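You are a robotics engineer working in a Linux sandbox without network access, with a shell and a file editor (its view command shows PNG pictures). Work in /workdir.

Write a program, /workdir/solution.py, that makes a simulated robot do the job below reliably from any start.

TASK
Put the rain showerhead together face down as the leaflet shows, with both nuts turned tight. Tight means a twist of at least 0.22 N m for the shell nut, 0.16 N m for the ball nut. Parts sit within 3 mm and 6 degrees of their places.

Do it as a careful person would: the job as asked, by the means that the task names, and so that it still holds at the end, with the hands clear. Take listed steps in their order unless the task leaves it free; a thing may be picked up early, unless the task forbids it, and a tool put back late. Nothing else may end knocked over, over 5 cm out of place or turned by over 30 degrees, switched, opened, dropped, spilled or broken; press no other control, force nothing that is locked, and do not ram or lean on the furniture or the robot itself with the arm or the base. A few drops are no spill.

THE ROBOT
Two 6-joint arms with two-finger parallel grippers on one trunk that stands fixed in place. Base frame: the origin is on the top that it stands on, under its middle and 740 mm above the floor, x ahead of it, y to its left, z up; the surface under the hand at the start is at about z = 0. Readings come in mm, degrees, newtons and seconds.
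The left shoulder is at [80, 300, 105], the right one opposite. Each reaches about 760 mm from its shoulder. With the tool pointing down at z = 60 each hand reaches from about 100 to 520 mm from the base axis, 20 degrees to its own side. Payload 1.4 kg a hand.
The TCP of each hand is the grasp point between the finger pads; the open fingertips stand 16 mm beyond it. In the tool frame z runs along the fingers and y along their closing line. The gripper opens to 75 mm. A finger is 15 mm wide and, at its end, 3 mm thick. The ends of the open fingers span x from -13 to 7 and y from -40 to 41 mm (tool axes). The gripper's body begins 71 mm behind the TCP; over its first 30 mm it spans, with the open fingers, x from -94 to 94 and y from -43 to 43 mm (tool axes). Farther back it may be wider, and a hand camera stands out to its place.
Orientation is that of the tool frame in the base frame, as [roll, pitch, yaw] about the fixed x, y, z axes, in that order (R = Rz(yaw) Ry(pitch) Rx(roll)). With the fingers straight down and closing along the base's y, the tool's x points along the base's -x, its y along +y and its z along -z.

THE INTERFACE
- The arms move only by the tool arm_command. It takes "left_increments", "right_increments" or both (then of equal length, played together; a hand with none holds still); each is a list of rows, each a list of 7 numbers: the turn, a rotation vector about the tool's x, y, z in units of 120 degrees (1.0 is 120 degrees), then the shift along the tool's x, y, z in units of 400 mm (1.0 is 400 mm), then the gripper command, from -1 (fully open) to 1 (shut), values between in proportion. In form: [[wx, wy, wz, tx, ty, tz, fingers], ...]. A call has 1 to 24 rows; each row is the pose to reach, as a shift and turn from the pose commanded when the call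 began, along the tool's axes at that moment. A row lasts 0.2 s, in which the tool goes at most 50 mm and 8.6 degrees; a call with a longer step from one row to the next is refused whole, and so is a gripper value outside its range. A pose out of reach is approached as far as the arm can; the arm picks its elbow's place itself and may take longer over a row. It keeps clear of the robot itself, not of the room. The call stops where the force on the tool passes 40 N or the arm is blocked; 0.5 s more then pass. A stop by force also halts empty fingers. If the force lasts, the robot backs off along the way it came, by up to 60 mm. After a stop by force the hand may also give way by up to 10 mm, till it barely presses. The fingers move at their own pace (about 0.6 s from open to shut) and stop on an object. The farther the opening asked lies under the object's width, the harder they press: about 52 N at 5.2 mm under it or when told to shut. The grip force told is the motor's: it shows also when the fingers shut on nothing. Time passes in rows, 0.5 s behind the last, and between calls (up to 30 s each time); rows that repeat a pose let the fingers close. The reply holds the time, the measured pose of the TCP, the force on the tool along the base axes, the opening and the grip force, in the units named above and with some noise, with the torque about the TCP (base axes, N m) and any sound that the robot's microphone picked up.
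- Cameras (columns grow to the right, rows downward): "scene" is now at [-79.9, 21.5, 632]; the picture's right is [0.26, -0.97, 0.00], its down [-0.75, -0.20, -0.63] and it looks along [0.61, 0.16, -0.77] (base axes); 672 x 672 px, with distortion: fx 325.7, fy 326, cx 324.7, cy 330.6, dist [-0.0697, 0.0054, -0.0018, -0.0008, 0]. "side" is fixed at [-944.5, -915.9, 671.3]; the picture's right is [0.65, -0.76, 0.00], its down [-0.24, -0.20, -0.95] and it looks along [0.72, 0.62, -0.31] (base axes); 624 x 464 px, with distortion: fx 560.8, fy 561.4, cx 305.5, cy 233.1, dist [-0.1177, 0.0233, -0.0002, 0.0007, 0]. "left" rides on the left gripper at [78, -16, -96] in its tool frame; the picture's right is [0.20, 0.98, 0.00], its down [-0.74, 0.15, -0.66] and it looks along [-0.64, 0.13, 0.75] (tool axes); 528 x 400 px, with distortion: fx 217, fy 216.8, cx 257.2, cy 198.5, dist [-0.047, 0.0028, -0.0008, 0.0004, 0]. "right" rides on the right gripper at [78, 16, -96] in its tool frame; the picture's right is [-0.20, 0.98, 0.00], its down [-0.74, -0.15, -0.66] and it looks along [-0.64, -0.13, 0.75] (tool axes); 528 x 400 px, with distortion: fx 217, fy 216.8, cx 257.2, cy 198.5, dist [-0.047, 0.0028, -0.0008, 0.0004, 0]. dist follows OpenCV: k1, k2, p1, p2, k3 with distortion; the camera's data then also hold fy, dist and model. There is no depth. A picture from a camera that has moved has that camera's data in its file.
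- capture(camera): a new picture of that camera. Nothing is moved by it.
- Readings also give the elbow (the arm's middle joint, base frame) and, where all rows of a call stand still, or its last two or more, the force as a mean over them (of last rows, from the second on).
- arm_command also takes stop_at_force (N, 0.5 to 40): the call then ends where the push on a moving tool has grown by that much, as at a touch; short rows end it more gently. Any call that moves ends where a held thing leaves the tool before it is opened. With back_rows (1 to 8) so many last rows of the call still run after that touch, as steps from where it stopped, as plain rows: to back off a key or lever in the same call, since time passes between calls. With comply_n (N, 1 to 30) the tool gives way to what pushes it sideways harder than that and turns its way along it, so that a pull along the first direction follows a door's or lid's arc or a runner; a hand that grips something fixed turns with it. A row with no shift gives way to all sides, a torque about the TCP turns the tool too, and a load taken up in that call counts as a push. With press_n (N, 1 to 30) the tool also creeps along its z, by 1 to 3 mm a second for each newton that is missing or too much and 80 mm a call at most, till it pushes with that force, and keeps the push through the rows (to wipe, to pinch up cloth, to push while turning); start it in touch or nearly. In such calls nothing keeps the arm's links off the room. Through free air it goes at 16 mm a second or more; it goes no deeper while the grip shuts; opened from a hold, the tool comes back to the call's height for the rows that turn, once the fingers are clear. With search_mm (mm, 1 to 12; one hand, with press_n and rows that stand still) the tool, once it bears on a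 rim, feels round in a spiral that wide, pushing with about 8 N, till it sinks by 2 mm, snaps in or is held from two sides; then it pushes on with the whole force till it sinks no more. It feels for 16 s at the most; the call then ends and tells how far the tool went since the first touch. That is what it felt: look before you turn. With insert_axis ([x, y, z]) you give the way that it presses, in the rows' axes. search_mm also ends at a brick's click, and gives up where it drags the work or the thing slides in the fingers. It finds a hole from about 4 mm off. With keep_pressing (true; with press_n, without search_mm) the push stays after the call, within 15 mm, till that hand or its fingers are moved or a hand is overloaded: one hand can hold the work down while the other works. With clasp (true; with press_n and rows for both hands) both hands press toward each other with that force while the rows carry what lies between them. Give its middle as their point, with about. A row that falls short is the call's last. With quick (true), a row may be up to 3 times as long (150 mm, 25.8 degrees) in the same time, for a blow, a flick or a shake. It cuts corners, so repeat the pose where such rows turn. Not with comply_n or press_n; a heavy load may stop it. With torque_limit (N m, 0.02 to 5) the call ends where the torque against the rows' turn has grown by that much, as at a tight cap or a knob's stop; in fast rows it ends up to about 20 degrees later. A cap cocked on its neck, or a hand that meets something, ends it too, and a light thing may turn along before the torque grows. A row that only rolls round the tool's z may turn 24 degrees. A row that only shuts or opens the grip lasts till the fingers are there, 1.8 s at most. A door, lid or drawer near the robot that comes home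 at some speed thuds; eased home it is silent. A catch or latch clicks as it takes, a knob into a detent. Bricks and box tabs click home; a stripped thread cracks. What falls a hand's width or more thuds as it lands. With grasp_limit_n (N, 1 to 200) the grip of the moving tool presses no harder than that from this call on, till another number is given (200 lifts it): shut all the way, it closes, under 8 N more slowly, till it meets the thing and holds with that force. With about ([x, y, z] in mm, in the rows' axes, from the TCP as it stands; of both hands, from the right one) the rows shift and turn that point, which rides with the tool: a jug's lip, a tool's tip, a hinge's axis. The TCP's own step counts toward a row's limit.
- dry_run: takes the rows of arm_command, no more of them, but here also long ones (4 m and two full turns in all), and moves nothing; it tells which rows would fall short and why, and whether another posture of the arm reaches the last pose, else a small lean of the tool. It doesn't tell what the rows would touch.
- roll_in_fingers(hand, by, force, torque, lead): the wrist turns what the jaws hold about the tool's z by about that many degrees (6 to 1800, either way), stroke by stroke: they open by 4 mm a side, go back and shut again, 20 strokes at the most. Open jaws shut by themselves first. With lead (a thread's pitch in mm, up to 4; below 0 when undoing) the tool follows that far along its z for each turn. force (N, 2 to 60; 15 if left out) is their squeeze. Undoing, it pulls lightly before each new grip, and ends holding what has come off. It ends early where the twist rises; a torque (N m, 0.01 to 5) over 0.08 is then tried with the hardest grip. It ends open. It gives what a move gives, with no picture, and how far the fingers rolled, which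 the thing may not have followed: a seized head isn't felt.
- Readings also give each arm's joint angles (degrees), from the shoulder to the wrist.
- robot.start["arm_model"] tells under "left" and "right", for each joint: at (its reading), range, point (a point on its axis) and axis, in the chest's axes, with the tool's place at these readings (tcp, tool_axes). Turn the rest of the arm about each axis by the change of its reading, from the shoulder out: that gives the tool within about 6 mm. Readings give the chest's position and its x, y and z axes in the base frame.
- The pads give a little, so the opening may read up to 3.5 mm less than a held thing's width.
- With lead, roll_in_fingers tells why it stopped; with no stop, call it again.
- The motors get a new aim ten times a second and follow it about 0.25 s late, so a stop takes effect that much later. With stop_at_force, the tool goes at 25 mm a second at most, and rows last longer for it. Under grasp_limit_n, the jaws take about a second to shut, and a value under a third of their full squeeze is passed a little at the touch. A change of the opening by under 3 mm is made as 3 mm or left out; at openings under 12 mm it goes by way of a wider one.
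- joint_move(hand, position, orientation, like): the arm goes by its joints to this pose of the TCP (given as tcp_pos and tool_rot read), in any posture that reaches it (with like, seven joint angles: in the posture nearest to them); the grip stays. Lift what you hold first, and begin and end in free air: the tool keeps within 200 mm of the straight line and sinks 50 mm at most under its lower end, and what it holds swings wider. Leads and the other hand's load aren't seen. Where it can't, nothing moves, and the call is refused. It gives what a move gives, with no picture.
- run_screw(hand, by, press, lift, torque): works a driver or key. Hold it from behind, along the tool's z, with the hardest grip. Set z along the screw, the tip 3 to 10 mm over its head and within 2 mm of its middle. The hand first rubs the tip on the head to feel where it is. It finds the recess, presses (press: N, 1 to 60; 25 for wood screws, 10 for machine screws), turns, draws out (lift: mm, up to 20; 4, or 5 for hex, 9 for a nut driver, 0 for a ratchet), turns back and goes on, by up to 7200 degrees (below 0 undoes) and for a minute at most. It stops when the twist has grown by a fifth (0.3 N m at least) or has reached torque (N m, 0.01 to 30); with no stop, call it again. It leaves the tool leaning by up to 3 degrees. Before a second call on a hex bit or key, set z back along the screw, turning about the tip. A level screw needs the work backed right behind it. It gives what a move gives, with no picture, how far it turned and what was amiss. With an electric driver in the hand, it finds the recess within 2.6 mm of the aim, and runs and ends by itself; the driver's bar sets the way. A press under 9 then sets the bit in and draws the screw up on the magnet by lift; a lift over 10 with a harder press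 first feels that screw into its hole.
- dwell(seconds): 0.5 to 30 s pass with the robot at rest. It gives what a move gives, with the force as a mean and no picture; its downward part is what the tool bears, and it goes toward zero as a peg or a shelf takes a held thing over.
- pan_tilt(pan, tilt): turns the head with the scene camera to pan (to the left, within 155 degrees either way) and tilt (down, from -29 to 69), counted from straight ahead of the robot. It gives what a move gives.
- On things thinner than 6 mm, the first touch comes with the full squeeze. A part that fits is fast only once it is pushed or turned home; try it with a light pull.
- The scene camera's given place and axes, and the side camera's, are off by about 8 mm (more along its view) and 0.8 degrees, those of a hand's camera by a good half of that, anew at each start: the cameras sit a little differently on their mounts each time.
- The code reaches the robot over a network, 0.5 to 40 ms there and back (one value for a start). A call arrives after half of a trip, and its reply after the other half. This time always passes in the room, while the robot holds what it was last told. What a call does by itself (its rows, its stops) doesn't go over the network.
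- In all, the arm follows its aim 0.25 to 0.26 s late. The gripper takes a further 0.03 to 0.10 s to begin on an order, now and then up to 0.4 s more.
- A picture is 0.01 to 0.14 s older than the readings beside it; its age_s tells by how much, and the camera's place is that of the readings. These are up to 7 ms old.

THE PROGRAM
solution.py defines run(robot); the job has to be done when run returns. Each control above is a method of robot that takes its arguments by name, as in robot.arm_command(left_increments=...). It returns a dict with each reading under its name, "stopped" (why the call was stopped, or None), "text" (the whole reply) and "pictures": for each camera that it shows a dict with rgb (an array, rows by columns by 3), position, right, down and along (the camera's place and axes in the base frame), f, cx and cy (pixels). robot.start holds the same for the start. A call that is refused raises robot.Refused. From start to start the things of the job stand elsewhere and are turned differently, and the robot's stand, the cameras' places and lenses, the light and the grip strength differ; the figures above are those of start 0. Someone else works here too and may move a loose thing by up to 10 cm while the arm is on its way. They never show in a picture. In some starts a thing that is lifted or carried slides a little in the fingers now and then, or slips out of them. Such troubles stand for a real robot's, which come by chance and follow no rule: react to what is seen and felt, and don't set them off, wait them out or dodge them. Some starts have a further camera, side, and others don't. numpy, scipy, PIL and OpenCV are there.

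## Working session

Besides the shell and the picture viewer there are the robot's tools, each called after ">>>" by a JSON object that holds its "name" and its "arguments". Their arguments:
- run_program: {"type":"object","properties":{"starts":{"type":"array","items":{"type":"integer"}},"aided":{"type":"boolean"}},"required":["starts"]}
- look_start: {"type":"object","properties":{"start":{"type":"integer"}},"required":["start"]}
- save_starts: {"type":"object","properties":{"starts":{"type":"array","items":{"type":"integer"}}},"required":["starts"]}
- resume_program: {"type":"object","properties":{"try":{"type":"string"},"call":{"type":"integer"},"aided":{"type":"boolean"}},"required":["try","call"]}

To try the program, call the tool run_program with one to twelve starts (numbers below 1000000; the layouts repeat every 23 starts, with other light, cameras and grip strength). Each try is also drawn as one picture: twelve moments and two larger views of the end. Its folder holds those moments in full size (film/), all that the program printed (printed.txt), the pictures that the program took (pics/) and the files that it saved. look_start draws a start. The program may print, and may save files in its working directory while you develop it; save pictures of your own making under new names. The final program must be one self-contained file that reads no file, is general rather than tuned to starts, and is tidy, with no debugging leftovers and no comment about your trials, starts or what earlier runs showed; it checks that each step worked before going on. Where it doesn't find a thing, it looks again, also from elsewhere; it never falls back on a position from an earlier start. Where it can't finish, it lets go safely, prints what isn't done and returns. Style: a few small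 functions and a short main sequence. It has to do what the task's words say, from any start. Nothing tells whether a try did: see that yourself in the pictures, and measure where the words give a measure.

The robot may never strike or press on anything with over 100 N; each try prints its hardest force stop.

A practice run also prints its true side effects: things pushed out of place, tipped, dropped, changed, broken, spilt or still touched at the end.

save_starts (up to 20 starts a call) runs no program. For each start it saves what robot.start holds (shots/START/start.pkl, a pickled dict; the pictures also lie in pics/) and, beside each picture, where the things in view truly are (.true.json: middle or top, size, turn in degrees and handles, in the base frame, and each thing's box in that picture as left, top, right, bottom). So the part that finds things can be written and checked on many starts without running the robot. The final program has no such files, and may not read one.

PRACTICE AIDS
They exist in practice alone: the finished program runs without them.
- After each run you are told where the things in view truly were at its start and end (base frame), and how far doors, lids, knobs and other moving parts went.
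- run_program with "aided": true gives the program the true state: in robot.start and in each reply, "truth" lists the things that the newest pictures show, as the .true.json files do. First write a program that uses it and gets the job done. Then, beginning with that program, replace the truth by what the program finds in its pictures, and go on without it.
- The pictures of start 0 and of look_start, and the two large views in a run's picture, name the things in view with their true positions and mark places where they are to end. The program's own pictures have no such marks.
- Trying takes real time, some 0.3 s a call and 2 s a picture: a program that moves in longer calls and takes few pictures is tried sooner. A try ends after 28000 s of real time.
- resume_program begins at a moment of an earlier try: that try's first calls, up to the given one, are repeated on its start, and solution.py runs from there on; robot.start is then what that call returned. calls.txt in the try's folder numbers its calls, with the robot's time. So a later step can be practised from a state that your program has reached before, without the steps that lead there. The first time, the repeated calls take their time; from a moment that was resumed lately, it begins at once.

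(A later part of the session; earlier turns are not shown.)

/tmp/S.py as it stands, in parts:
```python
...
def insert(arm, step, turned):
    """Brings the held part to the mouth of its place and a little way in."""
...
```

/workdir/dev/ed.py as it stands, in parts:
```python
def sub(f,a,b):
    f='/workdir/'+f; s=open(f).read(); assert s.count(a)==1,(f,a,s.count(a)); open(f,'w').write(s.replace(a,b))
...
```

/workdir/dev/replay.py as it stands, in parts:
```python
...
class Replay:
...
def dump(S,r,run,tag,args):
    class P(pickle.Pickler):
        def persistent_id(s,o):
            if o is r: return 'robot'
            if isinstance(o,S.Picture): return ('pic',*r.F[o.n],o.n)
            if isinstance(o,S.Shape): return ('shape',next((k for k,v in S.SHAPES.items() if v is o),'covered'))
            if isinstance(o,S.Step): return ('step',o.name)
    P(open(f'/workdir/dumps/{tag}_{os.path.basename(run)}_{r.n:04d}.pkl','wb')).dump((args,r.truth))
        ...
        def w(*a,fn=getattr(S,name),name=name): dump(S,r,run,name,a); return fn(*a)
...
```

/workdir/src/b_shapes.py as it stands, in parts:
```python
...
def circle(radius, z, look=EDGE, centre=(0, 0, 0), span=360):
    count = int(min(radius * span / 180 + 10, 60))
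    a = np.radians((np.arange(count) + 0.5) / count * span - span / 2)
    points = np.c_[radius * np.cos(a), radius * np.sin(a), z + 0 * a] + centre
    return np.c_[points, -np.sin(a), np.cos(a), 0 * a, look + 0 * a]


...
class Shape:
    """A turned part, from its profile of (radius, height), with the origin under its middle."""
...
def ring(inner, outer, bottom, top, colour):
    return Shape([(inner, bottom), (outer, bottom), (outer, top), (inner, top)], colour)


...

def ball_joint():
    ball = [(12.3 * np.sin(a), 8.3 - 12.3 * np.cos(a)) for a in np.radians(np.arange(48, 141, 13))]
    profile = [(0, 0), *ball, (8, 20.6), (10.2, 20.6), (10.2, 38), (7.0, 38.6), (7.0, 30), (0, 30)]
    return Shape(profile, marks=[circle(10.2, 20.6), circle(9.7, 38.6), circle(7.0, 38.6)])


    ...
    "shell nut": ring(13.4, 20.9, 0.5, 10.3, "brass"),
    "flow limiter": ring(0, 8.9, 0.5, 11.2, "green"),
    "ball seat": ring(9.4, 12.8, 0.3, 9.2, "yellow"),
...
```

```bash
cd /workdir && cat src/h_*.py
```

```text
from g_handling import *

# ---------------------------------------------------------------- assembly

# The height of a part's underside where it meets its place, where it is let go and where it is home,
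# the part that it is centred on there, how far from the axis that is, and a nut's torque.
Step = namedtuple("Step", "name mouth release seat host beside torque", defaults=("face plate", 0, 0))
STEPS = [
    Step("jet ring", 76, 6.5, 3),
    *[Step("nozzle pad", 9, 3, 3, beside=48)] * 6,
    Step("spreader disc", 75, 11.5, 11.5),
    Step("stem seal", 76, 74, 26),
    Step("back shell", 55.5, 13.5, 13.5),
    Step("shell nut", 76, 54.5, 48.5, torque=0.22),
    Step("flow limiter", 76, 68, 68),
    Step("ball seat", 80, 76, 76, "flow limiter"),
    Step("ball joint", 86, 82, 82, "ball seat"),
    Step("ball nut", 121, 72, 67, "ball joint", torque=0.16),
    Step("inlet strainer", 121, 113, 113, "ball joint"),
]


def place_at(world, step, turned, height):
    """The pose of a step's part with its underside at that height."""
    T = world.plate.pose() @ upright(UP * height, turned) @ pose([step.beside, 0, 0])
    host = next(part for part in world.parts if part.name == step.host)
    if host is not world.plate and height > step.mouth - 30:
        T[:2, 3] = apply(host.pose(), UP * host.shape.height)[:2]
    return T


def free_turns(world, step):
    if step.beside:
        taken = [bearing(part.T[:3, 3]) for part in world.done if part.name == step.name]
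        return [turned for turned in range(0, 360, 60) if all(abs(wrap(turned - other)) > 30 for other in taken)]
    return range(0, 360, SHAPES[step.name].period or 20)


def placing_cost(arm, part, held, step, turned):
    """How awkward it is to bring a part, held like this, to its place. Beside the stem, hand and view have to clear it."""
    world, costs = arm.world, []
    view = [(30, 6 * arm.inward, -20, 14), (50, 10 * arm.inward, -50, 10)]
    balls = np.vstack([gripper_balls(12, arm.inward), gripper_balls(26, arm.inward), view])
    for height in (step.mouth + 15, step.seat):
        T = place_at(world, step, turned, height) @ inverse(held)
        centres = apply(inverse(world.plate.pose()) @ T, balls[:, :3])
        overlap = np.maximum(balls[:, 3] + 5 - np.maximum(norm(centres[:, :2]) - 13, centres[:, 2] - 76), 0) * bool(step.beside)
        costs.append(awkwardness(arm, T, 30, [part, *world.assembly()]) + 15 * overlap[:-2].max() + 2 * overlap[-2:].max())
    return max(costs)


def best_turn(arm, part, held, step):
    """The cost and the turn on the plate at which a part, held like this, is best brought to its place."""
    return min((placing_cost(arm, part, held, step, turned), turned) for turned in free_turns(arm.world, step))


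def fetch(part, step):
    """Takes the part in a grasp that suits its place, by way of a handier spot if need be; gives the arm."""
    for limit in (75, 100, 130):
        grasp = choose_grasp(part, (15, 25, 0, 35, -10), lambda arm, held: best_turn(arm, part, held, step)[0])
        if grasp.cost < limit:
            return pick(part, grasp)
        put_aside(part)
    raise Trouble(f"there is no way to hold the {part.name}")


def watch(helper, height):
    """Points the idle hand's camera, past its open fingers, at the work and at what the other hand holds to it."""
    world, held = helper.world, other_arm(helper).load
    centre = world.plate.position() * [1, 1, 0]
    points = apply(held.pose(), held.shape.points) if held else circle(22, height)[:, :3] + centre

    def view(distance, direction):
        eye = centre - heading(direction * helper.inward) * distance + UP * (128 + 0.4 * height)
        T = pointing(eye, (direction - 36) * helper.inward, 38) @ pose(-helper.camera.T[:3, 3])
        cramped = 10 * max(25 - helper.room(helper.joints_to(T), 75), 0) + awkwardness(helper, T, 75)
        return distance + cramped - 200 * world.in_sight(points, eye).mean(), T

    helper.fingers = -1.0
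    helper.travel(min((view(*each) for each in product(range(220, 381, 20), (70, 85, 100, 115))), key=lambda each: each[0])[1])


def look_at_work(arm, distance=0.3):
    """Looks with both hands at the work, which may have shifted about that far, and at what is held to it."""
    world, held = arm.world, [arm.load] * bool(arm.load)
    jostled(world, distance)
    seen = arm.look(world.plate, *world.done)
    if held:
        check_load(arm)
    if not set(seen + other_arm(arm).look(world.plate, *world.done, *held)) - set(held):
        if distance > 5:
            jostled(world, 35)
            raise Trouble("the work is not where it was")
        look_at_work(arm, 8)


def insert(arm, step, turned):
    """Brings the held part to the mouth of its place and a little way in."""
    world, part = arm.world, arm.load
    depth, hover = min(step.mouth - step.release, 7), 6 if step.beside else 4
    enough = max(0.4 * depth, 1.15)
    for attempt in range(7):
        if attempt and arm.gap < 20 and overhang(arm) < enough:
            raise Trouble(f"the {part.name} sits too high in the fingers")
        if placing_cost(arm, part, part.T, step, turned) > 140:
            raise Trouble(f"the {part.name} has turned in the fingers")
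        arm.poise(*holding(arm, place_at(world, step, turned, step.mouth)), hover, 3)
        look_at_work(arm)
        aside = pose(heading(144 * attempt) * 0.8 * (attempt > 1))
        T, point = holding(arm, aside @ place_at(world, step, turned, step.mouth))
        arm.poise(T, point, hover, 0.25)
        felt = -arm.dip(T, point, beyond=depth + 2)
        if felt < 0.6 * depth:
            felt = -arm.press(T, point, 6)
        part.loosen([0.3, 0.3, 0.5, 1.5, 1.5, 1])
        look_at_work(arm, 0.7)
        T = part.seen_from(world.plate)[0]
        if felt > enough and step.mouth - T[2, 3] > 0.6 * depth - 1.2 and tilt(T) < 8:
            return
    raise Trouble(f"the {part.name} would not go in")


def slide_home(arm, step, turned):
    """Takes the held part down to where it is let go."""
    def at(height):
        return holding(arm, place_at(arm.world, step, turned, height))

    if arm.height_over(*at(step.release)) > 18:
        arm.straight(at(step.release + 11)[0], 8, free=False)
        look_at_work(arm, 1.5)
    for force in (7, 11, 15):
        if arm.height_over(*at(step.release)) > 1:
            arm.straight(at(step.release)[0], 5, free=False)
        if arm.press(*at(step.release), force) < 1.5:
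            return
        arm.load.loosen([0.3, 0.3, 0.5, 1, 1, 1])
        look_at_work(arm, 1.5)


def nearest_place(step, T, height):
    """Counted from the plate: the step's place that is nearest to T, at that height."""
    turned = bearing(T[:3, 0])
    return upright(UP * height, turned - wrap(turned, 60)) @ pose([step.beside, 0, 0])


def misfit(part, step):
    """How far the part is beside its place, how far over its seat and how far askew."""
    T = part.seen_from(part.world.plate)[0]
    place = nearest_place(step, T, step.seat)
    return norm((T - place)[:2, 3]), (T - place)[2, 3], norm(difference(place, T)[3:]) if part.shape.period else tilt(T)


def has_entered(part, step):
    beside, above, _ = misfit(part, step)
    return part.known and beside < 3.5 and tilt(part.pose()) < 15 and above < step.mouth - step.seat - (step.name != "stem seal")


def is_home(part, step):
    beside, above, askew = misfit(part, step)
    return part.known and beside < 3 and abs(above) < 2.2 and askew < 5.5


def is_stuck(part, step):
    """Whether a part has stopped short of its seat, or of the height from which it is pushed or screwed there."""
    if step.torque or step.name == "stem seal":
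        return misfit(part, step)[1] > step.release - step.seat + 2.2
    return not is_home(part, step)


def resting_places(world, step):
    """Counted from the plate: where a step's part may be, at home or stuck on its way, level or cocked."""
    shape, turns = SHAPES[step.name], free_turns(world, step) if step.beside else [0]
    for height, turned in product(np.arange(step.seat, step.mouth + 2, 3), turns):
        level = nearest_place(step, upright(0, turned), height)
        yield level
        for angle, count, lowest in ((9, 4, step.seat + 5), (24, 8, max(step.mouth - 9, step.seat + 5))):
            for k in range(count if height > lowest and not shape.period else 0):
                yield level @ pose(shape.middle, turn(heading(360 * k / count) * angle)) @ pose(-shape.middle)


def find_in_place(part, step):
    """Looks in the hands' newest pictures for the part: where it was let go, at its place and on the way there."""
    world = part.world

    def fits(T):
        sigmas = np.array([0.6, 0.6, 0.8, 1.5, 1.5, 16 if part.shape.period == 60 else 1.5])
        part.reset(T, sigmas * (1 + tilt(T) / 12), world.plate)
        return [(arm, found) for arm in world.arms for found in [world.match(arm.picture, arm.camera, part)] if found]

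    def merit(T):
        finds = [found for _, found in fits(T)]
        agreeing = sum(found.good * (found.agreement - found.surprise / 150) * len(found.marks) for found in finds)
        return agreeing / (10 + sum(len(found.marks) for found in finds)) - tilt(T) / 250

    places = [*resting_places(world, step), *[part.T] * (part.known and part.parent is world.plate)]
    part.known = True
    best = max(places, key=merit)
    if merit(best) < 0.33:
        part.forget()
        raise Trouble(f"the {part.name} is not at its place")
    for arm, found in fits(best):
        if found.good:
            world.learn(part, arm.camera, found.T, found.information, found.tug)


def inspect(arm, part, step):
    """Backs off from a part on the plate and sees where it has come to rest."""
    arm.rise(part.position()[2] + part.shape.height + 35)
    look_at_work(arm, 1.5)
    find_in_place(part, step)


def put_on(part, step):
    world = part.world
    arm = fetch(part, step)
    turned = best_turn(arm, part, part.T, step)[1]
    arm.travel(holding(arm, place_at(world, step, turned, max(step.mouth + 15, 30 if step.beside else 90)))[0])
    watch(other_arm(arm), step.mouth)
    world.plate.loosen([0, 0, 0, 0, 0, 12 * (len(world.done) < 2)])
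    look_at_work(arm, 1)
    insert(arm, step, turned)
    if step.mouth - step.release > 2:
        slide_home(arm, step, turned)
    let_go(arm, world.plate)
    inspect(arm, part, step)


def ease_home(part, step):
    """Takes hold again of a part that has stuck on its way, and brings it down."""
    grasp = choose_grasp(part, (15, 25, 0), lambda arm, held: 0)
    if not grasp.arm:
        raise Trouble(f"the {part.name} is out of reach")
    arm = take_hold(part, grasp)
    watch(other_arm(arm), step.mouth)
    look_at_work(arm, 1.5)
    slide_home(arm, step, bearing(nearest_place(step, part.seen_from(part.world.plate)[0], 0)[:3, 0]))
    let_go(arm, part.world.plate)
    inspect(arm, part, step)


def over_stem(arm, twist, height):
    """The tool pose that points straight down the stem, with the fingertips at that height."""
    centre = arm.world.plate.position() * [1, 1, 0]
    return pointing(centre + UP * height, bearing(centre - arm.base) + twist) @ pose(-TIP)


def come_over_stem(world, gap, twist, height):
    """Brings the nearer hand over the stem, with the fingers that far apart, and gives it."""
    arm = min(world.arms, key=lambda arm: norm((arm.position() - world.plate.position())[:2]))
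    rest(other_arm(arm))
    arm.rise(height + 15)
    arm.fingers = 1 - gap / 37.5
    arm.travel(over_stem(arm, twist, height))
    return arm


def push_seal(seal, step):
    """Pushes the tight seal down the stem with a fingertip on either side."""
    arm = come_over_stem(seal.world, 29, 0, 95)
    watch(other_arm(arm), step.mouth)
    for force in (22, 30):
        look_at_work(arm, 1)
        arm.poise(over_stem(arm, 0, seal.T[2, 3] + 8), TIP, 5, 0.5)
        T = over_stem(arm, 0, step.seat + 8)
        arm.straight(T, 5, free=False)
        left = arm.press(T, TIP, force)
        seal.reset(pose(UP * (step.seat + max(left, 0))), [0.3, 0.3, 2, 3, 3, 0], seal.parent)
        if left < 1:
            break
    arm.open(50)
    inspect(arm, seal, step)


def turning(arm, twist, height):
    """The joint angles on the way round the stem to that twist."""
    start = wrap(bearing(-arm.pose()[:3, 0]) - bearing(arm.world.plate.position() - arm.base))
    return [arm.joints_to(over_stem(arm, each, height)) for each in np.linspace(start, twist, int(abs(twist - start) / 10) + 2)]


def wring(arm, twist, height, force):
    """Turns the hand round the stem while it presses down; gives the torque that it meets."""
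    path = turning(arm, twist, height)
    arm.bear_down(path, force)
    return (path[-1] - arm.q)[5] * STIFFNESS[5] - WRIST_DRAG


def screw(nut, step):
    """Turns the nut home and tight, stroke by stroke. Pressed on the table, the work holds against it."""
    world, grip, torques = nut.world, GRIPS[nut.name], [0]
    arm = come_over_stem(world, grip.width + grip.play, 0, step.mouth + 10)
    for force in [12] * 9 + [20] * 3:
        arm.follow(turning(arm, 100, max(nut.T[2, 3] + grip.height + 7, apply(arm.pose(), TIP)[2])))
        jostled(world, 2.5)
        if not arm.look(nut, *world.done):
            raise Trouble(f"the {nut.name} is out of sight")
        close_on(arm, nut, bearing(world.plate.position() - arm.base) + 100, 0)
        for twist in (35, -30, -100):
            if min(torques[-2:]) < step.torque:
                torques.append(wring(arm, twist, nut.T[2, 3] + grip.height, force))
        arm.relax()
        arm.open(grip.width + grip.play)
        nut.reset(pose(UP * max(nut.T[2, 3] - 0.7, step.seat)), [0.2, 0.2, 0.7, 0.5, 0.5, 0], world.plate)
        if min(torques[-2:]) >= step.torque:
            arm.rise(step.mouth + 30)
            arm.follow(turning(arm, 0, step.mouth + 15))
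            watch(other_arm(arm), step.mouth)
            jostled(world, 5)
            return inspect(arm, nut, step)
    raise Trouble(f"the {nut.name} does not get tight")


def next_part(world, step):
    return min((part for part in world.parts if part.name == step.name and part not in world.done),
               key=lambda part: (not part.known, norm(part.position() - WORK_SPOT)))


def fit(part, step):
    world = part.world
    if not part.known:
        raise Trouble(f"the {part.name} is nowhere to be seen")
    if not has_entered(part, step):
        put_on(part, step)
    elif is_stuck(part, step):
        ease_home(part, step)
    if has_entered(part, step) and not is_stuck(part, step):
        if part.name == "stem seal":
            push_seal(part, step)
        elif step.torque:
            screw(part, step)
    if not is_home(part, step):
        raise Trouble(f"the {part.name} does not sit right")
    seat = upright(UP * step.seat, bearing(part.T[:3, 0])) @ pose([step.beside, 0, 0])
    part.assume(world.plate, seat, [0.4, 0.4 + step.beside, 0.3, 0.5, 0.5, LOOSE])
    world.done.append(part)
    if part.name == "back shell":
        world.plate.shape = face_plate(covered=True)


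def set_up(world):
    """Clears the work spot and brings the face plate there."""
    plate = world.plate
    if not plate.known:
        raise Trouble("the face plate is nowhere to be seen")
    if norm(plate.position() - WORK_SPOT) > (55 if world.done else 30) and not any("nut" in part.name for part in world.assembly()):
        for part in world.parts[1:]:
            if not part.parent and norm(part.position() - WORK_SPOT) < 95 + part.shape.radius:
                if not part.known:
                    raise Trouble(f"the {part.name} may still be in the way")
                put_aside(part)
        move(plate, {arm: (0, WORK_SPOT) for arm in world.arms})


def empty_hand(arm, step):
    """Leaves what the hand holds on its place or on the table, and withdraws."""
    world = arm.world
    if arm.load and not grips(arm, arm.load):
        arm.load.forget()
        arm.load = None
    if arm.load and arm.load.name == step.name and has_entered(arm.load, step):
        let_go(arm, world.plate)
    if not arm.load:
        arm.open(arm.gap + 12)
    arm.rise(160 if norm((arm.position() - world.plate.position())[:2]) < 80 else 70)
    if arm.load:
        set_down(arm, free_spot(arm, arm.load)[1])
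    rest(arm)


def empty_hands(world, step):
    """Gives whether both hands are empty and clear. One that can't get away tries again after the other."""
    waiting = sorted(world.arms, key=lambda arm: bool(arm.load))
    for arm in waiting * 3:
        with suppress(Trouble):
            if arm in waiting:
                empty_hand(arm, step)
                waiting.remove(arm)
    return not waiting


def recover(world, step):
    """Empties both hands and finds whatever has gone astray."""
    if not empty_hands(world, step):
        raise Trouble("the hands are not clear")
    if world.done:
        world.head.pan(0)
        world.head.look(max(world.assembly(), key=lambda part: part.shape.radius + min(part.position()[2], 20)))
    scan_from_head(world)
    lost = [part for part in world.assembly() + world.missing() if part.name == step.name and part not in world.done]
    if lost and world.plate.known and norm(world.plate.position() - WORK_SPOT) < 80:
        for arm in world.arms:
            watch(arm, step.mouth)
        with suppress(Trouble):
            look_at_work(arm, 2)
            find_in_place(lost[0], step)
    search(world)


def carry_out(world, step):
    for attempt in range(7):
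        try:
            if attempt:
                recover(world, step)
            if world.table is None:
                survey(world)
            set_up(world)
            fit(next_part(world, step), step)
            return True
        except Trouble as trouble:
            print(f"{step.name}: {trouble}")
    return False


def run(robot):
    world = World()
    world.head = Head(world, robot)
    world.arms = [Arm(world, robot, hand) for hand in BASES]
    for index, step in enumerate(STEPS):
        if not carry_out(world, step):
            print("Not fitted:", ", ".join(step.name for step in STEPS[index:]))
            break
    if not empty_hands(world, step):
        print("The hands are not clear.")
```

```bash
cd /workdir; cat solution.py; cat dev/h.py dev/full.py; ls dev
```

```text
import sys; sys.path.insert(0,'/workdir/dev')
from full import run
"dev harness: tracing, truth comparison, checkpoints"
import os; os.environ['OMP_NUM_THREADS']=os.environ['OPENBLAS_NUM_THREADS']='1'
import sys,pickle,time,glob,traceback,types,numpy as np,cv2
sys.path[:0]=['/workdir/dev']
from rec import Rec
cv2.setNumThreads(1)
np.set_printoptions(precision=1,suppress=True,linewidth=200)
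def source():
    import re
    return '\n'.join(re.sub(r'^from [a-z]_\w+ import \*\n','',open(f).read(),flags=re.M) for f in sorted(glob.glob('/workdir/src/?_*.py')))
def module(text=None):
    S=types.ModuleType('S'); sys.modules['S']=S; text=text or source(); f=os.path.abspath('S.py') if 'runs' in os.getcwd() else '/tmp/S.py'
    open(f,'w').write(text); exec(compile(text,f,'exec'),S.__dict__); return S
G=types.SimpleNamespace(depth=0,r=None,f=None,clock=0,truth={})
def say(*a):
    print(f'{G.r.n:4d}{G.clock:5.0f} '+' '*G.depth+' '.join(map(short,a)),file=G.f,flush=True)
def short(a):
    if isinstance(a,np.ndarray): return str(a[:3,3] if a.shape==(4,4) else a if a.size<10 else '..')
    if isinstance(a,float): return f'{a:.2f}'
    if hasattr(a,'mouth'): return a.name.replace(' ','_')
    if isinstance(a,(tuple,list)): return '('+','.join(map(short,a[:5]))+')'
    if hasattr(a,'hand'): return a.hand[0].upper()
    if hasattr(a,'name') and isinstance(a.name,str): return a.name.replace(' ','_')
    return str(a) if isinstance(a,(str,int,bool,type(None),np.bool_,np.integer)) else '.'
def trace(owner,name,before=False,extra=None):
    fn=getattr(owner,name,None)
    if fn is None: return
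    def w(*a,**k):
        if before: say('>'+name,*a,*k.values())
        G.depth+=1; n=G.r.n
        try: r=fn(*a,**k)
        except Exception as e:
            G.depth-=1
            if not getattr(e,'told',0): say('!'+name,repr(e)); e.told=1
            raise
        G.depth-=1
        if not before or r is not None or extra: say(name,*([] if before else [*a,*k.values()]),'=',r,f'[{G.r.n-n}]',*(extra(*a,**k) if extra else []))
        return r
    setattr(owner,name,w)
def true(part):
    T=[t for t in G.r.truth or [] if t['name']==part.name]
    if not T: return None
    c=part.pose()[:3]@np.r_[part.shape.middle,1]; return min(T,key=lambda t:np.linalg.norm(c-t['centre']))
def cmp(part):
    t=true(part); c=part.pose()[:3]@np.r_[part.shape.middle,1]; tilt=np.degrees(np.arccos(min(1,part.pose()[2,2])))
    return f"{part.name}: est {c} tilt {tilt:.1f}"+(f" true {np.array(t['centre']).astype(int)} y{t['yaw']:.0f} t{t['tilt']}" if t else '')
def rel(part):
    t,p=true(part),true(part.world.plate)
    if not(t and p): return 'no truth'
    return f"TRUE r {np.linalg.norm(np.subtract(t['centre'],p['centre'])[:2]):.1f} z {t['foot_top_z']} y{t['yaw']:.0f} t{t['tilt']} plate {p['centre'][:2]} y{p['yaw']:.0f}"
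def hook(S,robot):
    r=G.r=Rec(robot); G.f=open('trace.txt','w'); G.S=S
    call=S.Arm.call
    def c(s,control,**k):
        G.reply=rep=call(s,control,**k); G.clock=rep['clock']
        for l in rep['text'].split('\n'):
            if not l.startswith(('left_','right_','clock','chest','head','left joints','right joints')): say('TEXT',l)
        return rep
    S.Arm.call=c
    follow=S.Arm.follow
    def fo(s,path,free=True,**k):
        q0,a0=s.q,s.aim; res=follow(s,path,free,**k)
        r.note('move',dict(hand=s.hand,q0=q0,a0=a0,path=np.array(path),aim=s.aim,q=s.q,free=free,load=s.load and s.load.name)); return res
    S.Arm.follow=fo
    match=S.World.match; G.ms=[]
    def m(s,pic,cam,part,*a,**k):
        f=match(s,pic,cam,part,*a,**k)
        if f: G.ms.append((part,f))
        return f
    S.World.match=m
    observe=S.World.observe
    def o(s,pic,cam,parts,*a,**k):
        G.ms=[]; seen=observe(s,pic,cam,parts,*a,**k)
        if parts: say('look',cam.parent if hasattr(cam.parent,'hand') else 'S',*[f"{'' if p in seen else '#'}{p.name.split()[0][:2]}{p.name.split()[1][:4]}:{f.agreement:.2f}/{f.surprise:.0f}"+(f'/c{f.colour:.1f}' if f.colour<.8 else '') for p,f in G.ms])
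        r.note('seen',[(p.name,p in seen,f.T,f.marks.astype(np.float32),f.agreement) for p,f in G.ms]); return seen
    S.World.observe=o
    trace(S.Arm,'poise',extra=lambda s,T,p,*a,**k:[s.wrist_correction(T,p)[1]])
    trace(S.Arm,'dip',extra=lambda s,T,p,*a,**k:[s.wrist_correction(T,p)[1],np.array(G.reply[s.hand+'_wrist_force']),cmp(s.load) if s.load else ''])
    trace(S.Arm,'press',extra=lambda s,T,p,*a,**k:[s.wrist_correction(T,p)[1],cmp(s.load) if s.load else ''])
    trace(S.Arm,'shut',extra=lambda s,f:[s.gap,G.reply[s.hand+'_gripper_force']])
    trace(S.Arm,'travel',extra=lambda s,T:[s.position()-T[:3,3]])
    for n in 'take_hold ease_home set_down insert slide_home push_seal fit screw move survey search drag_nearer recover inspect'.split(): trace(S,n,True)
    for n in 'choose_grasp'.split(): trace(S,n)
    trace(S,'find_in_place',extra=lambda p,s:[S.misfit(p,s),rel(p)])
    trace(S,'wring',extra=lambda a,*_:['Mz',G.reply[a.hand+'_moment'][2],'tip',S.apply(a.pose(),S.TIP),a.gap,rel(a.world.assembly()[-1])])
    cl=S.check_load
    def ck(arm):
        G.ms=[]; T=arm.load.T; cl(arm); say('load',*[f"{'' if f.good else '#'}{f.agreement:.2f}/{f.surprise:.0f}/{len(f.marks)}" for p,f in G.ms],S.difference(T,arm.load.T))
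        r.note('seen',[(p.name,f.good,f.T,f.marks.astype(np.float32),f.agreement) for p,f in G.ms[-1:]])
    S.check_load=ck
    forget=S.Part.forget
    def fg(p):
        if sys._getframe(1).f_code.co_name in('sight','find_in_place'): say('FORGET',cmp(p)); checkpoint(p.world,'dump',True)
        forget(p)
    S.Part.forget=fg
    trace(S,'watch',extra=lambda a,h:[a.camera.position()-a.world.plate.position()])
    disc=S.discover
    def d(eye,*a,**k):
        m=eye.world.missing(); disc(eye,*a,**k); r.note('cam',eye.camera.pose())
        for p in m:
            if p.known: say('FOUND',cmp(p))
    S.discover=d
    return r
def checkpoint(world,tag='',pics=False):
    class P(pickle.Pickler):
        def persistent_id(s,o): return 'robot' if o is G.r else 'none' if isinstance(o,G.S.Picture) and not pics else ('shape',[k for k,v in G.S.SHAPES.items() if v is o][0]) if isinstance(o,G.S.Shape) and any(v is o for v in G.S.SHAPES.values()) else None
    P(open(f'{"dump" if pics else "ck"}_{G.r.n}.pkl','wb')).dump(world); say('CHECKPOINT',G.r.n,tag)
def restore(f):
    class U(pickle.Unpickler):
        def persistent_load(s,i): return G.r if i=='robot' else None if i=='none' else sys.modules['S'].SHAPES[i[1]]
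    if G.r: G.r.n=int(f.split('_')[-1][:-4])
    return U(open(f,'rb')).load()
def aided_world(S,r):
    w=S.World(); arms=[S.Arm(w,r,h) for h in S.BASES]; T=list(r.truth)
    def more():
        for t in r.truth:
            if not any(u['name']==t['name'] and (t['name']!='nozzle pad' or S.norm(np.subtract(u['centre'],t['centre']))<40) for u in T): T.append(t)
    for a in arms: a.set_aim(a.q-[0,4,0,0,0,0]); S.calibrate_mount(a); more()
    for a in arms: S.rest(a); a.look(); more()
    for t in T:
        p=S.Part(w,t['name']); p.known=True; w.parts.append(p); p.reset(S.upright(np.array(t['centre'])*[1,1,0],t['yaw']),[1,1,.1,.05,.05,2])
        if t['name']=='face plate': w.plate=p
    for a in arms:
        for az,tw,lean,rad in ((40,-40,5,230),(25,50,20,260),(-15,20,0,230),(10,-50,20,280)):
            a.travel(S.pointing(a.base+S.heading(az*a.inward)*rad+S.UP*140,(az+tw)*a.inward,lean))
            a.look(*sorted([p for p in w.parts if S.norm(p.position()-a.camera.position())<480],key=lambda p:(p.shape.colour in(None,'black'),S.norm(p.position()-a.camera.position()))))
        S.rest(a); say(a,a.errors[0],a.parent.T[:3,3]-a.base)
    return w
def refresh(part):
    t=[t for t in G.r.truth if t['name']==part.name]
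    if t and np.linalg.norm(np.subtract(t[0]['centre'][:2],part.position()[:2]))>15: part.reset(G.S.upright(np.array(t[0]['centre'])*[1,1,0],t[0]['yaw']),[1,1,.1,.05,.05,2]); say('refreshed',part)
"whole job with tracing; dev/ck.txt names a checkpoint to go on from"
from h import *
S=module()
def run(robot):
    r=hook(S,robot); ck=open('/workdir/dev/ck.txt').read().strip(); co=S.carry_out; t0=time.time()
    def c(w,step):
        G.w=w; checkpoint(w,step.name); return co(w,step)
    S.carry_out=c
    try:
        if ck:
            ck,*n=ck.split(); w=restore('/workdir/runs/'+ck)
            for step in S.STEPS[len(w.done):][:int(n[0]) if n else 99]:
                if not c(w,step): break
        else: S.run(r)
        r.pan_tilt(pan=0,tilt=60); r.capture(camera='scene')
    except Exception: say(traceback.format_exc())
    for p in G.w.parts[1:] if hasattr(G,'w') else []: say('END',p,p in G.w.done,rel(p))
    say('TIME real',time.time()-t0,'cpu',time.process_time())
T
__pycache__
base.py
cal1.py
cal2.py
cal3.py
cal4.py
cal_0.pkl
cal_1.pkl
cal_10.pkl
cal_22.pkl
cal_3.pkl
cal_5.pkl
cal_8.pkl
ck.txt
collect.py
crops.py
d1.py
d2.py
d3.py
dips.py
dots.py
ed.py
fake.py
fine.py
fip.py
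fip2.py
fr2.py
fr3.py
frp.py
full.py
geo.py
grips.pkl
h.py
kin.py
last.sh
lays.py
lead.py
lk.py
mot.py
mounts.py
moved.py
mv.py
obs.py
ov.py
plan.py
plot.py
probe.pkl
probe2.pkl
probe2.py
pulse.npy
rec.py
replay.py
see.py
selfc.py
sm.py
spin.py
sq.py
sv.py
tex.py
tilt.py
tops.py
tops2.py
v1.py
ws.py
x1.py
x2.py
x3.py
x4.py
x5.py
```

```bash
cd /workdir && cat dev/geo.py dev/obs.py dev/see.py dev/replay.py dev/ed.py
```

```text
"usage: geo.py w|n NAME runs.. : fits the float literals of one shape's source to the stored matches"
from obs import *
import re
SRC='/workdir/src/b_shapes.py'
def span(src,name):
    m=re.search(rf'    "{name}": (.*),\n', src); f=re.fullmatch(r'(\w+)\(\)',m.group(1))
    if f:
        m=re.search(rf'def {f.group(1)}\(\):\n(?:    .*\n)+',src); return m.span(),lambda t:(exec(t,g:=dict(vars(S))),g[f.group(1)]())[1]
    return m.span(1),lambda t:eval(t,vars(S))
def fit(name,obs,write,sig=(.7,.5)):
    src=open(SRC).read(); (a,b),ev=span(src,name); text=src[a:b]
    lits=sorted(set(re.findall(r'\d+\.\d+',text)),key=text.index); x0=np.array(lits,float); x=x0.copy()
    sub=lambda v:re.sub(r'\d+\.\d+',lambda m:v[lits.index(m.group(0))],text)
    make=lambda x:ev(sub([repr(float(v)) for v in x]))
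    Ts=[o[3][2] for o in obs]; n=len(x)
    for it,reach in enumerate((4,4,3,3,2.5,2,2,1.5,1.5)):
        Sh=make(x); D=[make(x+d*1e-4) for d in np.eye(n)]; A=np.eye(n)/1.5**2; g=(x0-x)/1.5**2; ag=[]; rs=[]; ims=[]
        for i,(_,_,pic,f) in enumerate(obs):
            T=Ts[i]; eye=inverse(T)[:3,3]; M=Sh.outline(eye); Ms=[d.outline(eye) for d in D]
            if any(len(k)!=len(M) for k in Ms): continue
            keep=(norm(M[:,None,:3]-f[3][None,:,:3]).min(1)<float(os.environ.get('NEAR',4)))&~Sh.hides(M[:,:3],eye)&pic.shows(apply(T,M[:,:3])); M=M[keep]
            if len(M)<10: continue
            px,ac=pic.marks(T,M); off,cl=pic.offsets(px,ac,M[:,6],reach)
            pull=np.einsum('amk,mk->ma',[pic.project(apply(T,M[:,:3]+e))-px for e in np.eye(3)*.1],ac)*10
            J=np.c_[pull,np.radians(np.cross(M[:,:3],pull)),np.array([((k[keep,:3]-M[:,:3])*pull).sum(1)*1e4 for k in Ms]).T]
            w=cl/(1+(off/(.33*reach))**2); W=J.T*w/(.3**2*(1+w.sum()/40)); N=W@J; t=W@off
            pr=np.diag(1/np.repeat(sig,3)**2); N[:6,:6]+=pr; t[:6]+=pr@difference(T,f[2])
            K=np.linalg.inv(N[:6,:6]); A+=N[6:,6:]-N[6:,:6]@K@N[:6,6:]; g+=t[6:]-N[6:,:6]@K@t[:6]
            rs.append((i,K,t[:6],N[:6,6:])); ag.append(np.mean(cl*(np.abs(off)<.8))); ims.append((pic,[(0,1,T,M)]))
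        dx=np.linalg.solve(A,g); x+=dx
        for i,K,t,B in rs: Ts[i]=nudged(Ts[i],K@(t-B@dx))
        if it==0: a0=np.mean(ag)
    print(name,len(obs),f'{a0:.2f}->{np.mean(ag):.2f}',' '.join(f'{l}>{v:.2f}'+(f'(±{s:.1f})' if s>.15 else '') for l,v,s in zip(lits,x,np.sqrt(np.diag(np.linalg.inv(A))))),'dz',np.round(np.mean([difference(o[3][2],T)[2] for o,T in zip(obs,Ts)]),2))
    cv2.imwrite('/workdir/m1.png',grid([see.crop(ims[i][0],ims[i][1],ims[i][1],320,1.1) for i in np.linspace(0,len(ims)-1,6).astype(int)],6))
    if write:
        v=[]
        for k in x:
            k=round(k,1)
            while f'{k:.1f}' in v: k+=.1
            v.append(f'{k:.1f}')
        open(SRC,'w').write(src[:a]+sub(v)+src[b:])
if __name__=='__main__':
    name=[n for n in SHAPES if sys.argv[2] in n][0]; o=observations(name,sys.argv[3:])
    if 'back' in name: o=[k for k in observations(name,sys.argv[3:],450) if not('023' in k[0] and k[1]>405 or '028' in k[0] and k[1]>395)]
    if 'joint' in name: o=[k for k in o if not('035' in k[0] and k[1]>660)]
    fit(name,o,sys.argv[1]=='w',eval(os.environ.get('SIG','(.7,.5)')))
"usage: obs.py NAME runs... : closest views of a part with the current model overlaid"
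import sys; sys.path.insert(0,'/workdir/dev')
from h import *
from rec import load,pics
from plot import grid
import see
S=see.S; globals().update({k:v for k,v in vars(S).items() if k[0]!='_'})
def observations(name,runs,maxd=330,count=60,only_ok=True):
    out=[]
    for run in sorted(sum([glob.glob(f'/workdir/runs/{r}*') for r in runs],[])):
        if not os.path.exists(run+'/calls.pkl'): continue
        F={}
        for e in load(run):
            if e['name']=='seen':
                for f in e['data']:
                    if f[0]==name and (f[1] or not only_ok) and norm(f[2][:3,3])<maxd and not any(norm(g[2][:3,3]-f[2][:3,3])<6 for g in F.values()): F[e['n']]=f
        out+=[(run,n,f) for n,f in F.items()]
    out.sort(key=lambda o:norm(o[2][2][:3,3])); out=[out[i] for i in np.unique((np.linspace(0,1,count)**1.3*(len(out)-1)).astype(int))]
    P={run:{p['n']:p['pic'] for p in pics(run,lambda n,t,c:any(o[:2]==(run,n) for o in out))} for run in {o[0] for o in out}}
    return [(run,n,Picture(P[run][n]),f) for run,n,f in out]
if __name__=='__main__':
    name=[n for n in SHAPES if sys.argv[1] in n][0]; sh=SHAPES[name]; A=[];B=[]
    for run,n,pic,f in observations(name,sys.argv[2:],300,8):
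        T=f[2]; eye=inverse(T)[:3,3]; M=sh.outline(eye); M=M[~sh.hides(M[:,:3],eye)]; g=[(0,1,T,M)]
        A.append(see.crop(pic,g,g,240,1.2,True,0)); B.append(see.crop(pic,g,g,240,1.2)); cv2.putText(A[-1],f'{run[14:17]}_{run[23:]} {n} {f[4]:.2f}',(2,12),0,.45,(0,255,255))
    cv2.imwrite('/workdir/m1.png',grid(A+B,len(A)))
"usage: see.py RUN n[:name] ... -> m1.png ; overlays of the fits in the pictures of these calls"
import sys; sys.path.insert(0,'/workdir/dev')
from h import *
from rec import load,pics
from plot import grid
S=module()
def crop(pic,fits,focus,size=400,pad=1.3,flip=True,dots=True):
    if focus:
        px=np.vstack([pic.marks(f[2],f[3])[0] for f in focus]); c=(px.min(0)+px.max(0))/2; z=size/(np.ptp(px,axis=0).max()*pad+10)
    else: c=pic.size/2; z=size/pic.size.max()
    s=-z if flip else z
    M=np.array([[s,0,size/2-s*c[0]],[0,s,size/2-s*c[1]]])
    im=cv2.warpAffine((255*np.clip(pic.rgb[...,::-1]/255,0,1)**.7).astype(np.uint8),M,(size,size),flags=cv2.INTER_CUBIC)
    for f in fits if dots else []:
        for u in pic.marks(f[2],f[3])[0]@M[:,:2].T+M[:,2]: cv2.circle(im,tuple(np.int32(u*16)),14,(0,255,0) if f[1] else (0,0,255),-1,cv2.LINE_AA,4)
    return im
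if __name__=='__main__':
    run=sys.argv[1]; run=run if '/' in run else sorted(glob.glob(f'/workdir/runs/*{run}' if '_' in run else f'/workdir/runs/*_start{run}'))[-1]
    opt=dict(a.split('=') for a in sys.argv[2:] if '=' in a); A=[(a+':').split(':')[:2] for a in sys.argv[2:] if '=' not in a]; N={int(a) for a,_ in A}
    P={p['n']:p for p in pics(run,lambda n,t,c:n in N)}; F={}
    for e in load(run):
        if e['name']=='seen': F.setdefault(e['n'],[]).extend(e['data'])
    ims=[]
    for n,name in A:
        p=P[int(n)]; fits=F.get(int(n),[]); pic=S.Picture(p['pic'])
        im=crop(pic,fits,[f for f in fits if name!='all' and name in f[0]],int(opt.get('size',400)),float(opt.get('pad',1.3)),p['cam']!='scene',int(opt.get('dots',1)))
        cv2.putText(im,f"{n} {p['cam']}",(3,15),0,.5,(0,255,255)); ims.append(im)
    cv2.imwrite('/workdir/m1.png',grid(ims,min(len(ims),int(opt.get('n',4)))))
"replays a recorded run offline with its own code; dumps the world at each call of the named functions. usage: replay.py RUN_startS fn [fn..]"
import sys; sys.path.insert(0,'/workdir/dev')
from h import *
from rec import load
class End(BaseException): pass
def frames(run):
    L=[e for e in load(run) if e['name']=='capture']; F=sorted(glob.glob(run+'/pics/*.png'),key=lambda f:int(os.path.basename(f).split('_')[0]))[-len(L):]
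    return {e['n']:(f,next(iter(e['data']['reply']['pictures'].values()))) for e,f in zip(L,F)}
class Replay:
    class Refused(Exception): pass
    def __init__(r,run):
        L=load(run); r.start=L[0]['data']; r.C={e['n']:e for e in L if isinstance(e['data'],dict) and 'reply' in e['data']}; r.F=frames(run); r.n=0; r.truth=None
    def __getattr__(r,name):
        def call(**k):
            r.n+=1
            if r.n>max(r.C): raise End
            if r.n not in r.C: raise r.Refused('replayed')
            e=r.C[r.n]
            if e['name']!=name: print('diverged',r.n,name,e['name']); raise End
            rep=dict(e['data']['reply']); r.truth=rep.get('truth') or r.truth
            if name=='capture': rep['pictures']={k['camera']:dict(r.F[r.n][1],rgb=cv2.imread(r.F[r.n][0])[...,::-1],n=r.n)}
            return rep
        return call
def dump(S,r,run,tag,args):
    class P(pickle.Pickler):
        def persistent_id(s,o):
            if o is r: return 'robot'
            if isinstance(o,S.Picture): return ('pic',*r.F[o.n],o.n)
            if isinstance(o,S.Shape): return ('shape',next((k for k,v in S.SHAPES.items() if v is o),'covered'))
            if isinstance(o,S.Step): return ('step',o.name)
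    P(open(f'/workdir/dumps/{tag}_{os.path.basename(run)}_{r.n:04d}.pkl','wb')).dump((args,r.truth))
def undump(f):
    S=sys.modules['S']
    class U(pickle.Unpickler):
        def persistent_load(s,i):
            if i=='robot': return None
            if i[0]=='pic': p=S.Picture(dict(i[2],rgb=cv2.imread(i[1])[...,::-1])); p.n=i[3]; return p
            return next(t for t in S.STEPS if t.name==i[1]) if i[0]=='step' else S.SHAPES.get(i[1]) or S.face_plate(True)
    return U(open(f,'rb')).load()
if __name__=='__main__':
    os.makedirs('/workdir/dumps',exist_ok=True); run='/workdir/runs/'+sys.argv[1]; S=module(open(run+'/S.py').read()); r=Replay(run); S.print=lambda *a:0
    init=S.Picture.__init__
    def pi(s,d): init(s,d); s.n=d['n']
    S.Picture.__init__=pi
    for name in sys.argv[2:]:
        def w(*a,fn=getattr(S,name),name=name): dump(S,r,run,name,a); return fn(*a)
        setattr(S,name,w)
    try: S.run(r)
    except End: pass
    print(sys.argv[1],r.n,'of',max(r.C))
def sub(f,a,b):
    f='/workdir/'+f; s=open(f).read(); assert s.count(a)==1,(f,a,s.count(a)); open(f,'w').write(s.replace(a,b))
def between(f,a,b,new):
    "replaces from the start of a up to the start of b (or the end)"
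    f='/workdir/'+f; s=open(f).read(); i=s.index(a); j=s.index(b,i+1) if b else len(s); open(f,'w').write(s[:i]+new+s[j:])
```

```bash
cd /workdir && python - <<'E'
import sys; sys.path.insert(0,'dev')
from ed import *
sub('src/b_shapes.py','''def ball_joint():''','''def flow_limiter():
    groove = [circle(6.0, 11.3), circle(3.0, 11.4)]
    return Shape([(0, 0.5), (8.9, 0.5), (8.9, 11.2), (0, 11.2)], "green", extra=groove)


def ball_joint():''')
sub('src/b_shapes.py','ring(0, 8.9, 0.5, 11.2, "green")','flow_limiter()')
E
cd dev && python obs.py limiter 046 045
```

```text
(no output)
```

View /workdir/m1.png

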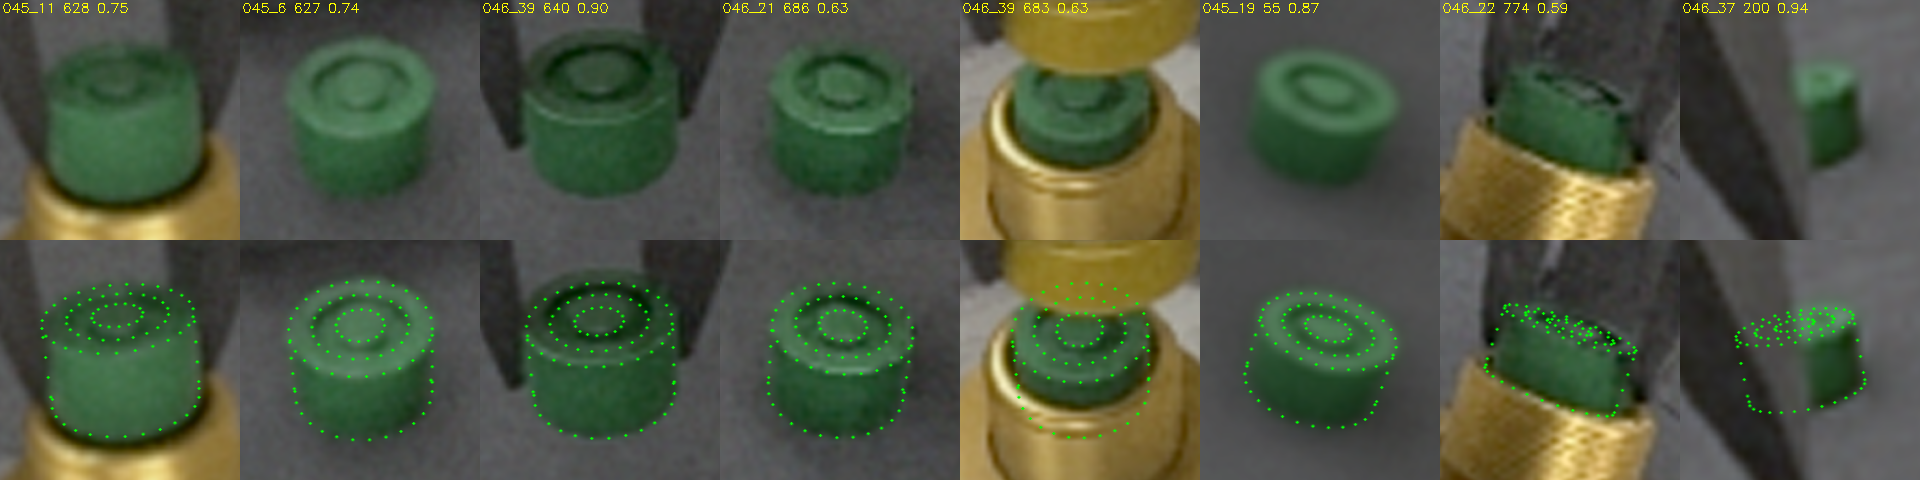

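```bash
cd /workdir/dev && SIG='(1.5,.7)' python geo.py n limiter 046 045 044; cat T; ./T 046_39 625 660 230
```

```text
flow limiter 59 0.65->0.78 6.0>6.05 11.3>11.58(±0.2) 3.0>3.00(±1.5) 11.4>11.40(±1.5) 0.5>0.35(±0.2) 8.9>8.86 11.2>11.24(±0.2) dz 0.0
#!/bin/bash
# T RUN a b [width]
awk -v a=$2 -v b=$3 '$1>=a && $1<=b' /workdir/runs/$(echo $1 | sed 's/_/_start/')/trace.txt | grep -v "END\|${X:-poise}" | sed 's/ = None//; s/  */ /g; s/\[ /[/g' | cut -c1-${4:-200}; echo
 625 840 travel R [299.8 -253.1 130.4] [1] [-0.1 -0.9 0.2]
 625 840 watch R 76 [1] [-30.1 -339.2 158.5]
 625 840 >inspect L shell_nut shell_nut
 626 840 look L faplat:0.55/6 bashel:0.54/13
 627 840 look R faplat:0.69/3 bashel:0.84/3
 627 840 find_in_place shell_nut shell_nut [0] (0.28,0.25,0.25) TRUE r 0.0 z [49.0, 60.0] y-47 t0 plate [231.0, 9.0] y-78
 627 840 CHECKPOINT 627 flow limiter
 627 840 >fit flow_limiter flow_limiter
 627 840 choose_grasp flow_limiter (15,25,0,35,-10) . = (10.72,28.13,15,R) [0]
 627 840 >take_hold flow_limiter (10.72,28.13,15,R)
 628 846 travel L [249.3 316.6 140. ] [1] [-0.4 -1. 1.4]
 629 848 travel R [373.4 -132.1 54.9] [1] [-1.7 -1.7 -2.6]
 631 849 look R instra:0.63/1
 631 849 look R fllimi:0.73/0
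 633 851 look R #fllimi:0.46/6
 633 851 look R fllimi:0.60/14
 636 855 dip R [379.4 -130.7 16.4] [1.2 0. 16. ] = 1.84 [1] [1.8 0.7 -0.1] [-1.4 -1.3 2.7] 
 637 856 dip R [379.4 -130.7 16.4] [1.2 0. 16. ] = 1.14 [1] [1.1 0.6 -0.2] [-2.4 -2. 2.3] 
 638 859 shut R 15 [1] 16.80 13.60
 638 859 take_hold = R [11]
 640 860 load 0.90/2/25 [0.2 -0.7 -0.1 0. 0.9 -0. ]
 641 864 travel R [230.4 4.6 114. ] [1] [-1.3 -0.2 -1.9]
 642 868 travel L [401.5 159.6 130.2] [1] [2.3 3.1 0.6]
 642 868 watch L 76 [1] [128.3 274.6 159.3]
 643 868 look R faplat:0.66/2 bashel:0.64/1 shnut:0.80/2
 643 868 load 0.54/7/24 [-1.3 -0.4 1.7 0.2 1.2 0.2]
 644 868 look L faplat:0.69/5 bashel:0.89/3 shnut:0.84/2 fllimi:0.86/23
 644 868 >insert R flow_limiter 140
 646 869 look R faplat:0.75/3 bashel:0.70/2 shnut:0.84/1
 646 869 load 0.76/3/27 [-0.3 -0.1 0.3 0.4 -0.5 0. ]
 647 869 look L faplat:0.67/2 bashel:0.90/2 shnut:0.87/1 fllimi:0.82/0/c0.7
 651 875 dip R [231.8 9.1 93.9] [7.7 -0.1 16.3] 9 = -0.81 [1] [-0.8 0.2 -0.1] [-3.6 -6.5 3.8] flow limiter: est [231.5 7. 80.7] tilt 0.4 true [231 8 82] y34 t3
 653 877 press R [231.8 9.1 93.9] [7.7 -0.1 16.3] 6 = -0.63 [2] [0.1 0.1 0.1] flow limiter: est [231.3 7.1 81.7] tilt 0.5 true [231 8 82] y34 t3
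 654 877 look R faplat:0.78/1 bashel:0.63/0 shnut:0.85/0
 654 877 load 0.74/6/31 [-0.9 -0.3 -1.1 -1. 1.9 -0.1]
 655 877 look L faplat:0.75/0 bashel:0.91/1 shnut:0.87/1
 655 877 !insert Trouble('the flow limiter sits too high in the fingers')
 655 877 >recover . flow_limiter
 657 882 travel L [249.3 316.6 140. ] [1] [-1.3 -0.7 0.9]
```

```bash
cd /workdir/dev && du -sh ../dumps; df -h /workdir | tail -1; python - <<'E'
import sys; sys.path.insert(0,'/workdir/dev')
from ed import *
sub('dev/replay.py',"def w(*a,fn=getattr(S,name),name=name): dump(S,r,run,name,a); return fn(*a)","""def w(*a,fn=getattr(S,name),name=name):
            if any(os.environ.get('ONLY','') in getattr(getattr(k,'load',None) or k,'name','') for k in a): dump(S,r,run,name,a)
            return fn(*a)""")
sub('src/b_shapes.py',"groove = [circle(6.0, 11.3), circle(3.0, 11.4)]","groove = [circle(6.1, 11.6), circle(3.0, 11.6)]")
E
time (for s in 39 21 22 33 20 18; do echo $s; done | xargs -P2 -I{} env ONLY=limiter python replay.py 046_start{} sight check_load); ls ../dumps | grep -c "sight\|check"
```

```text
65M	../dumps
/dev/vda        252G  8.4G   73G  11% /
046_start21 1568 of 1570
046_start39 1507 of 1509
046_start33 862 of 864
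046_start22 1000 of 1002
046_start20 931 of 933
046_start18 922 of 924
39
real	5m27.996s
user	10m29.618s
sys	0m2.592s
```

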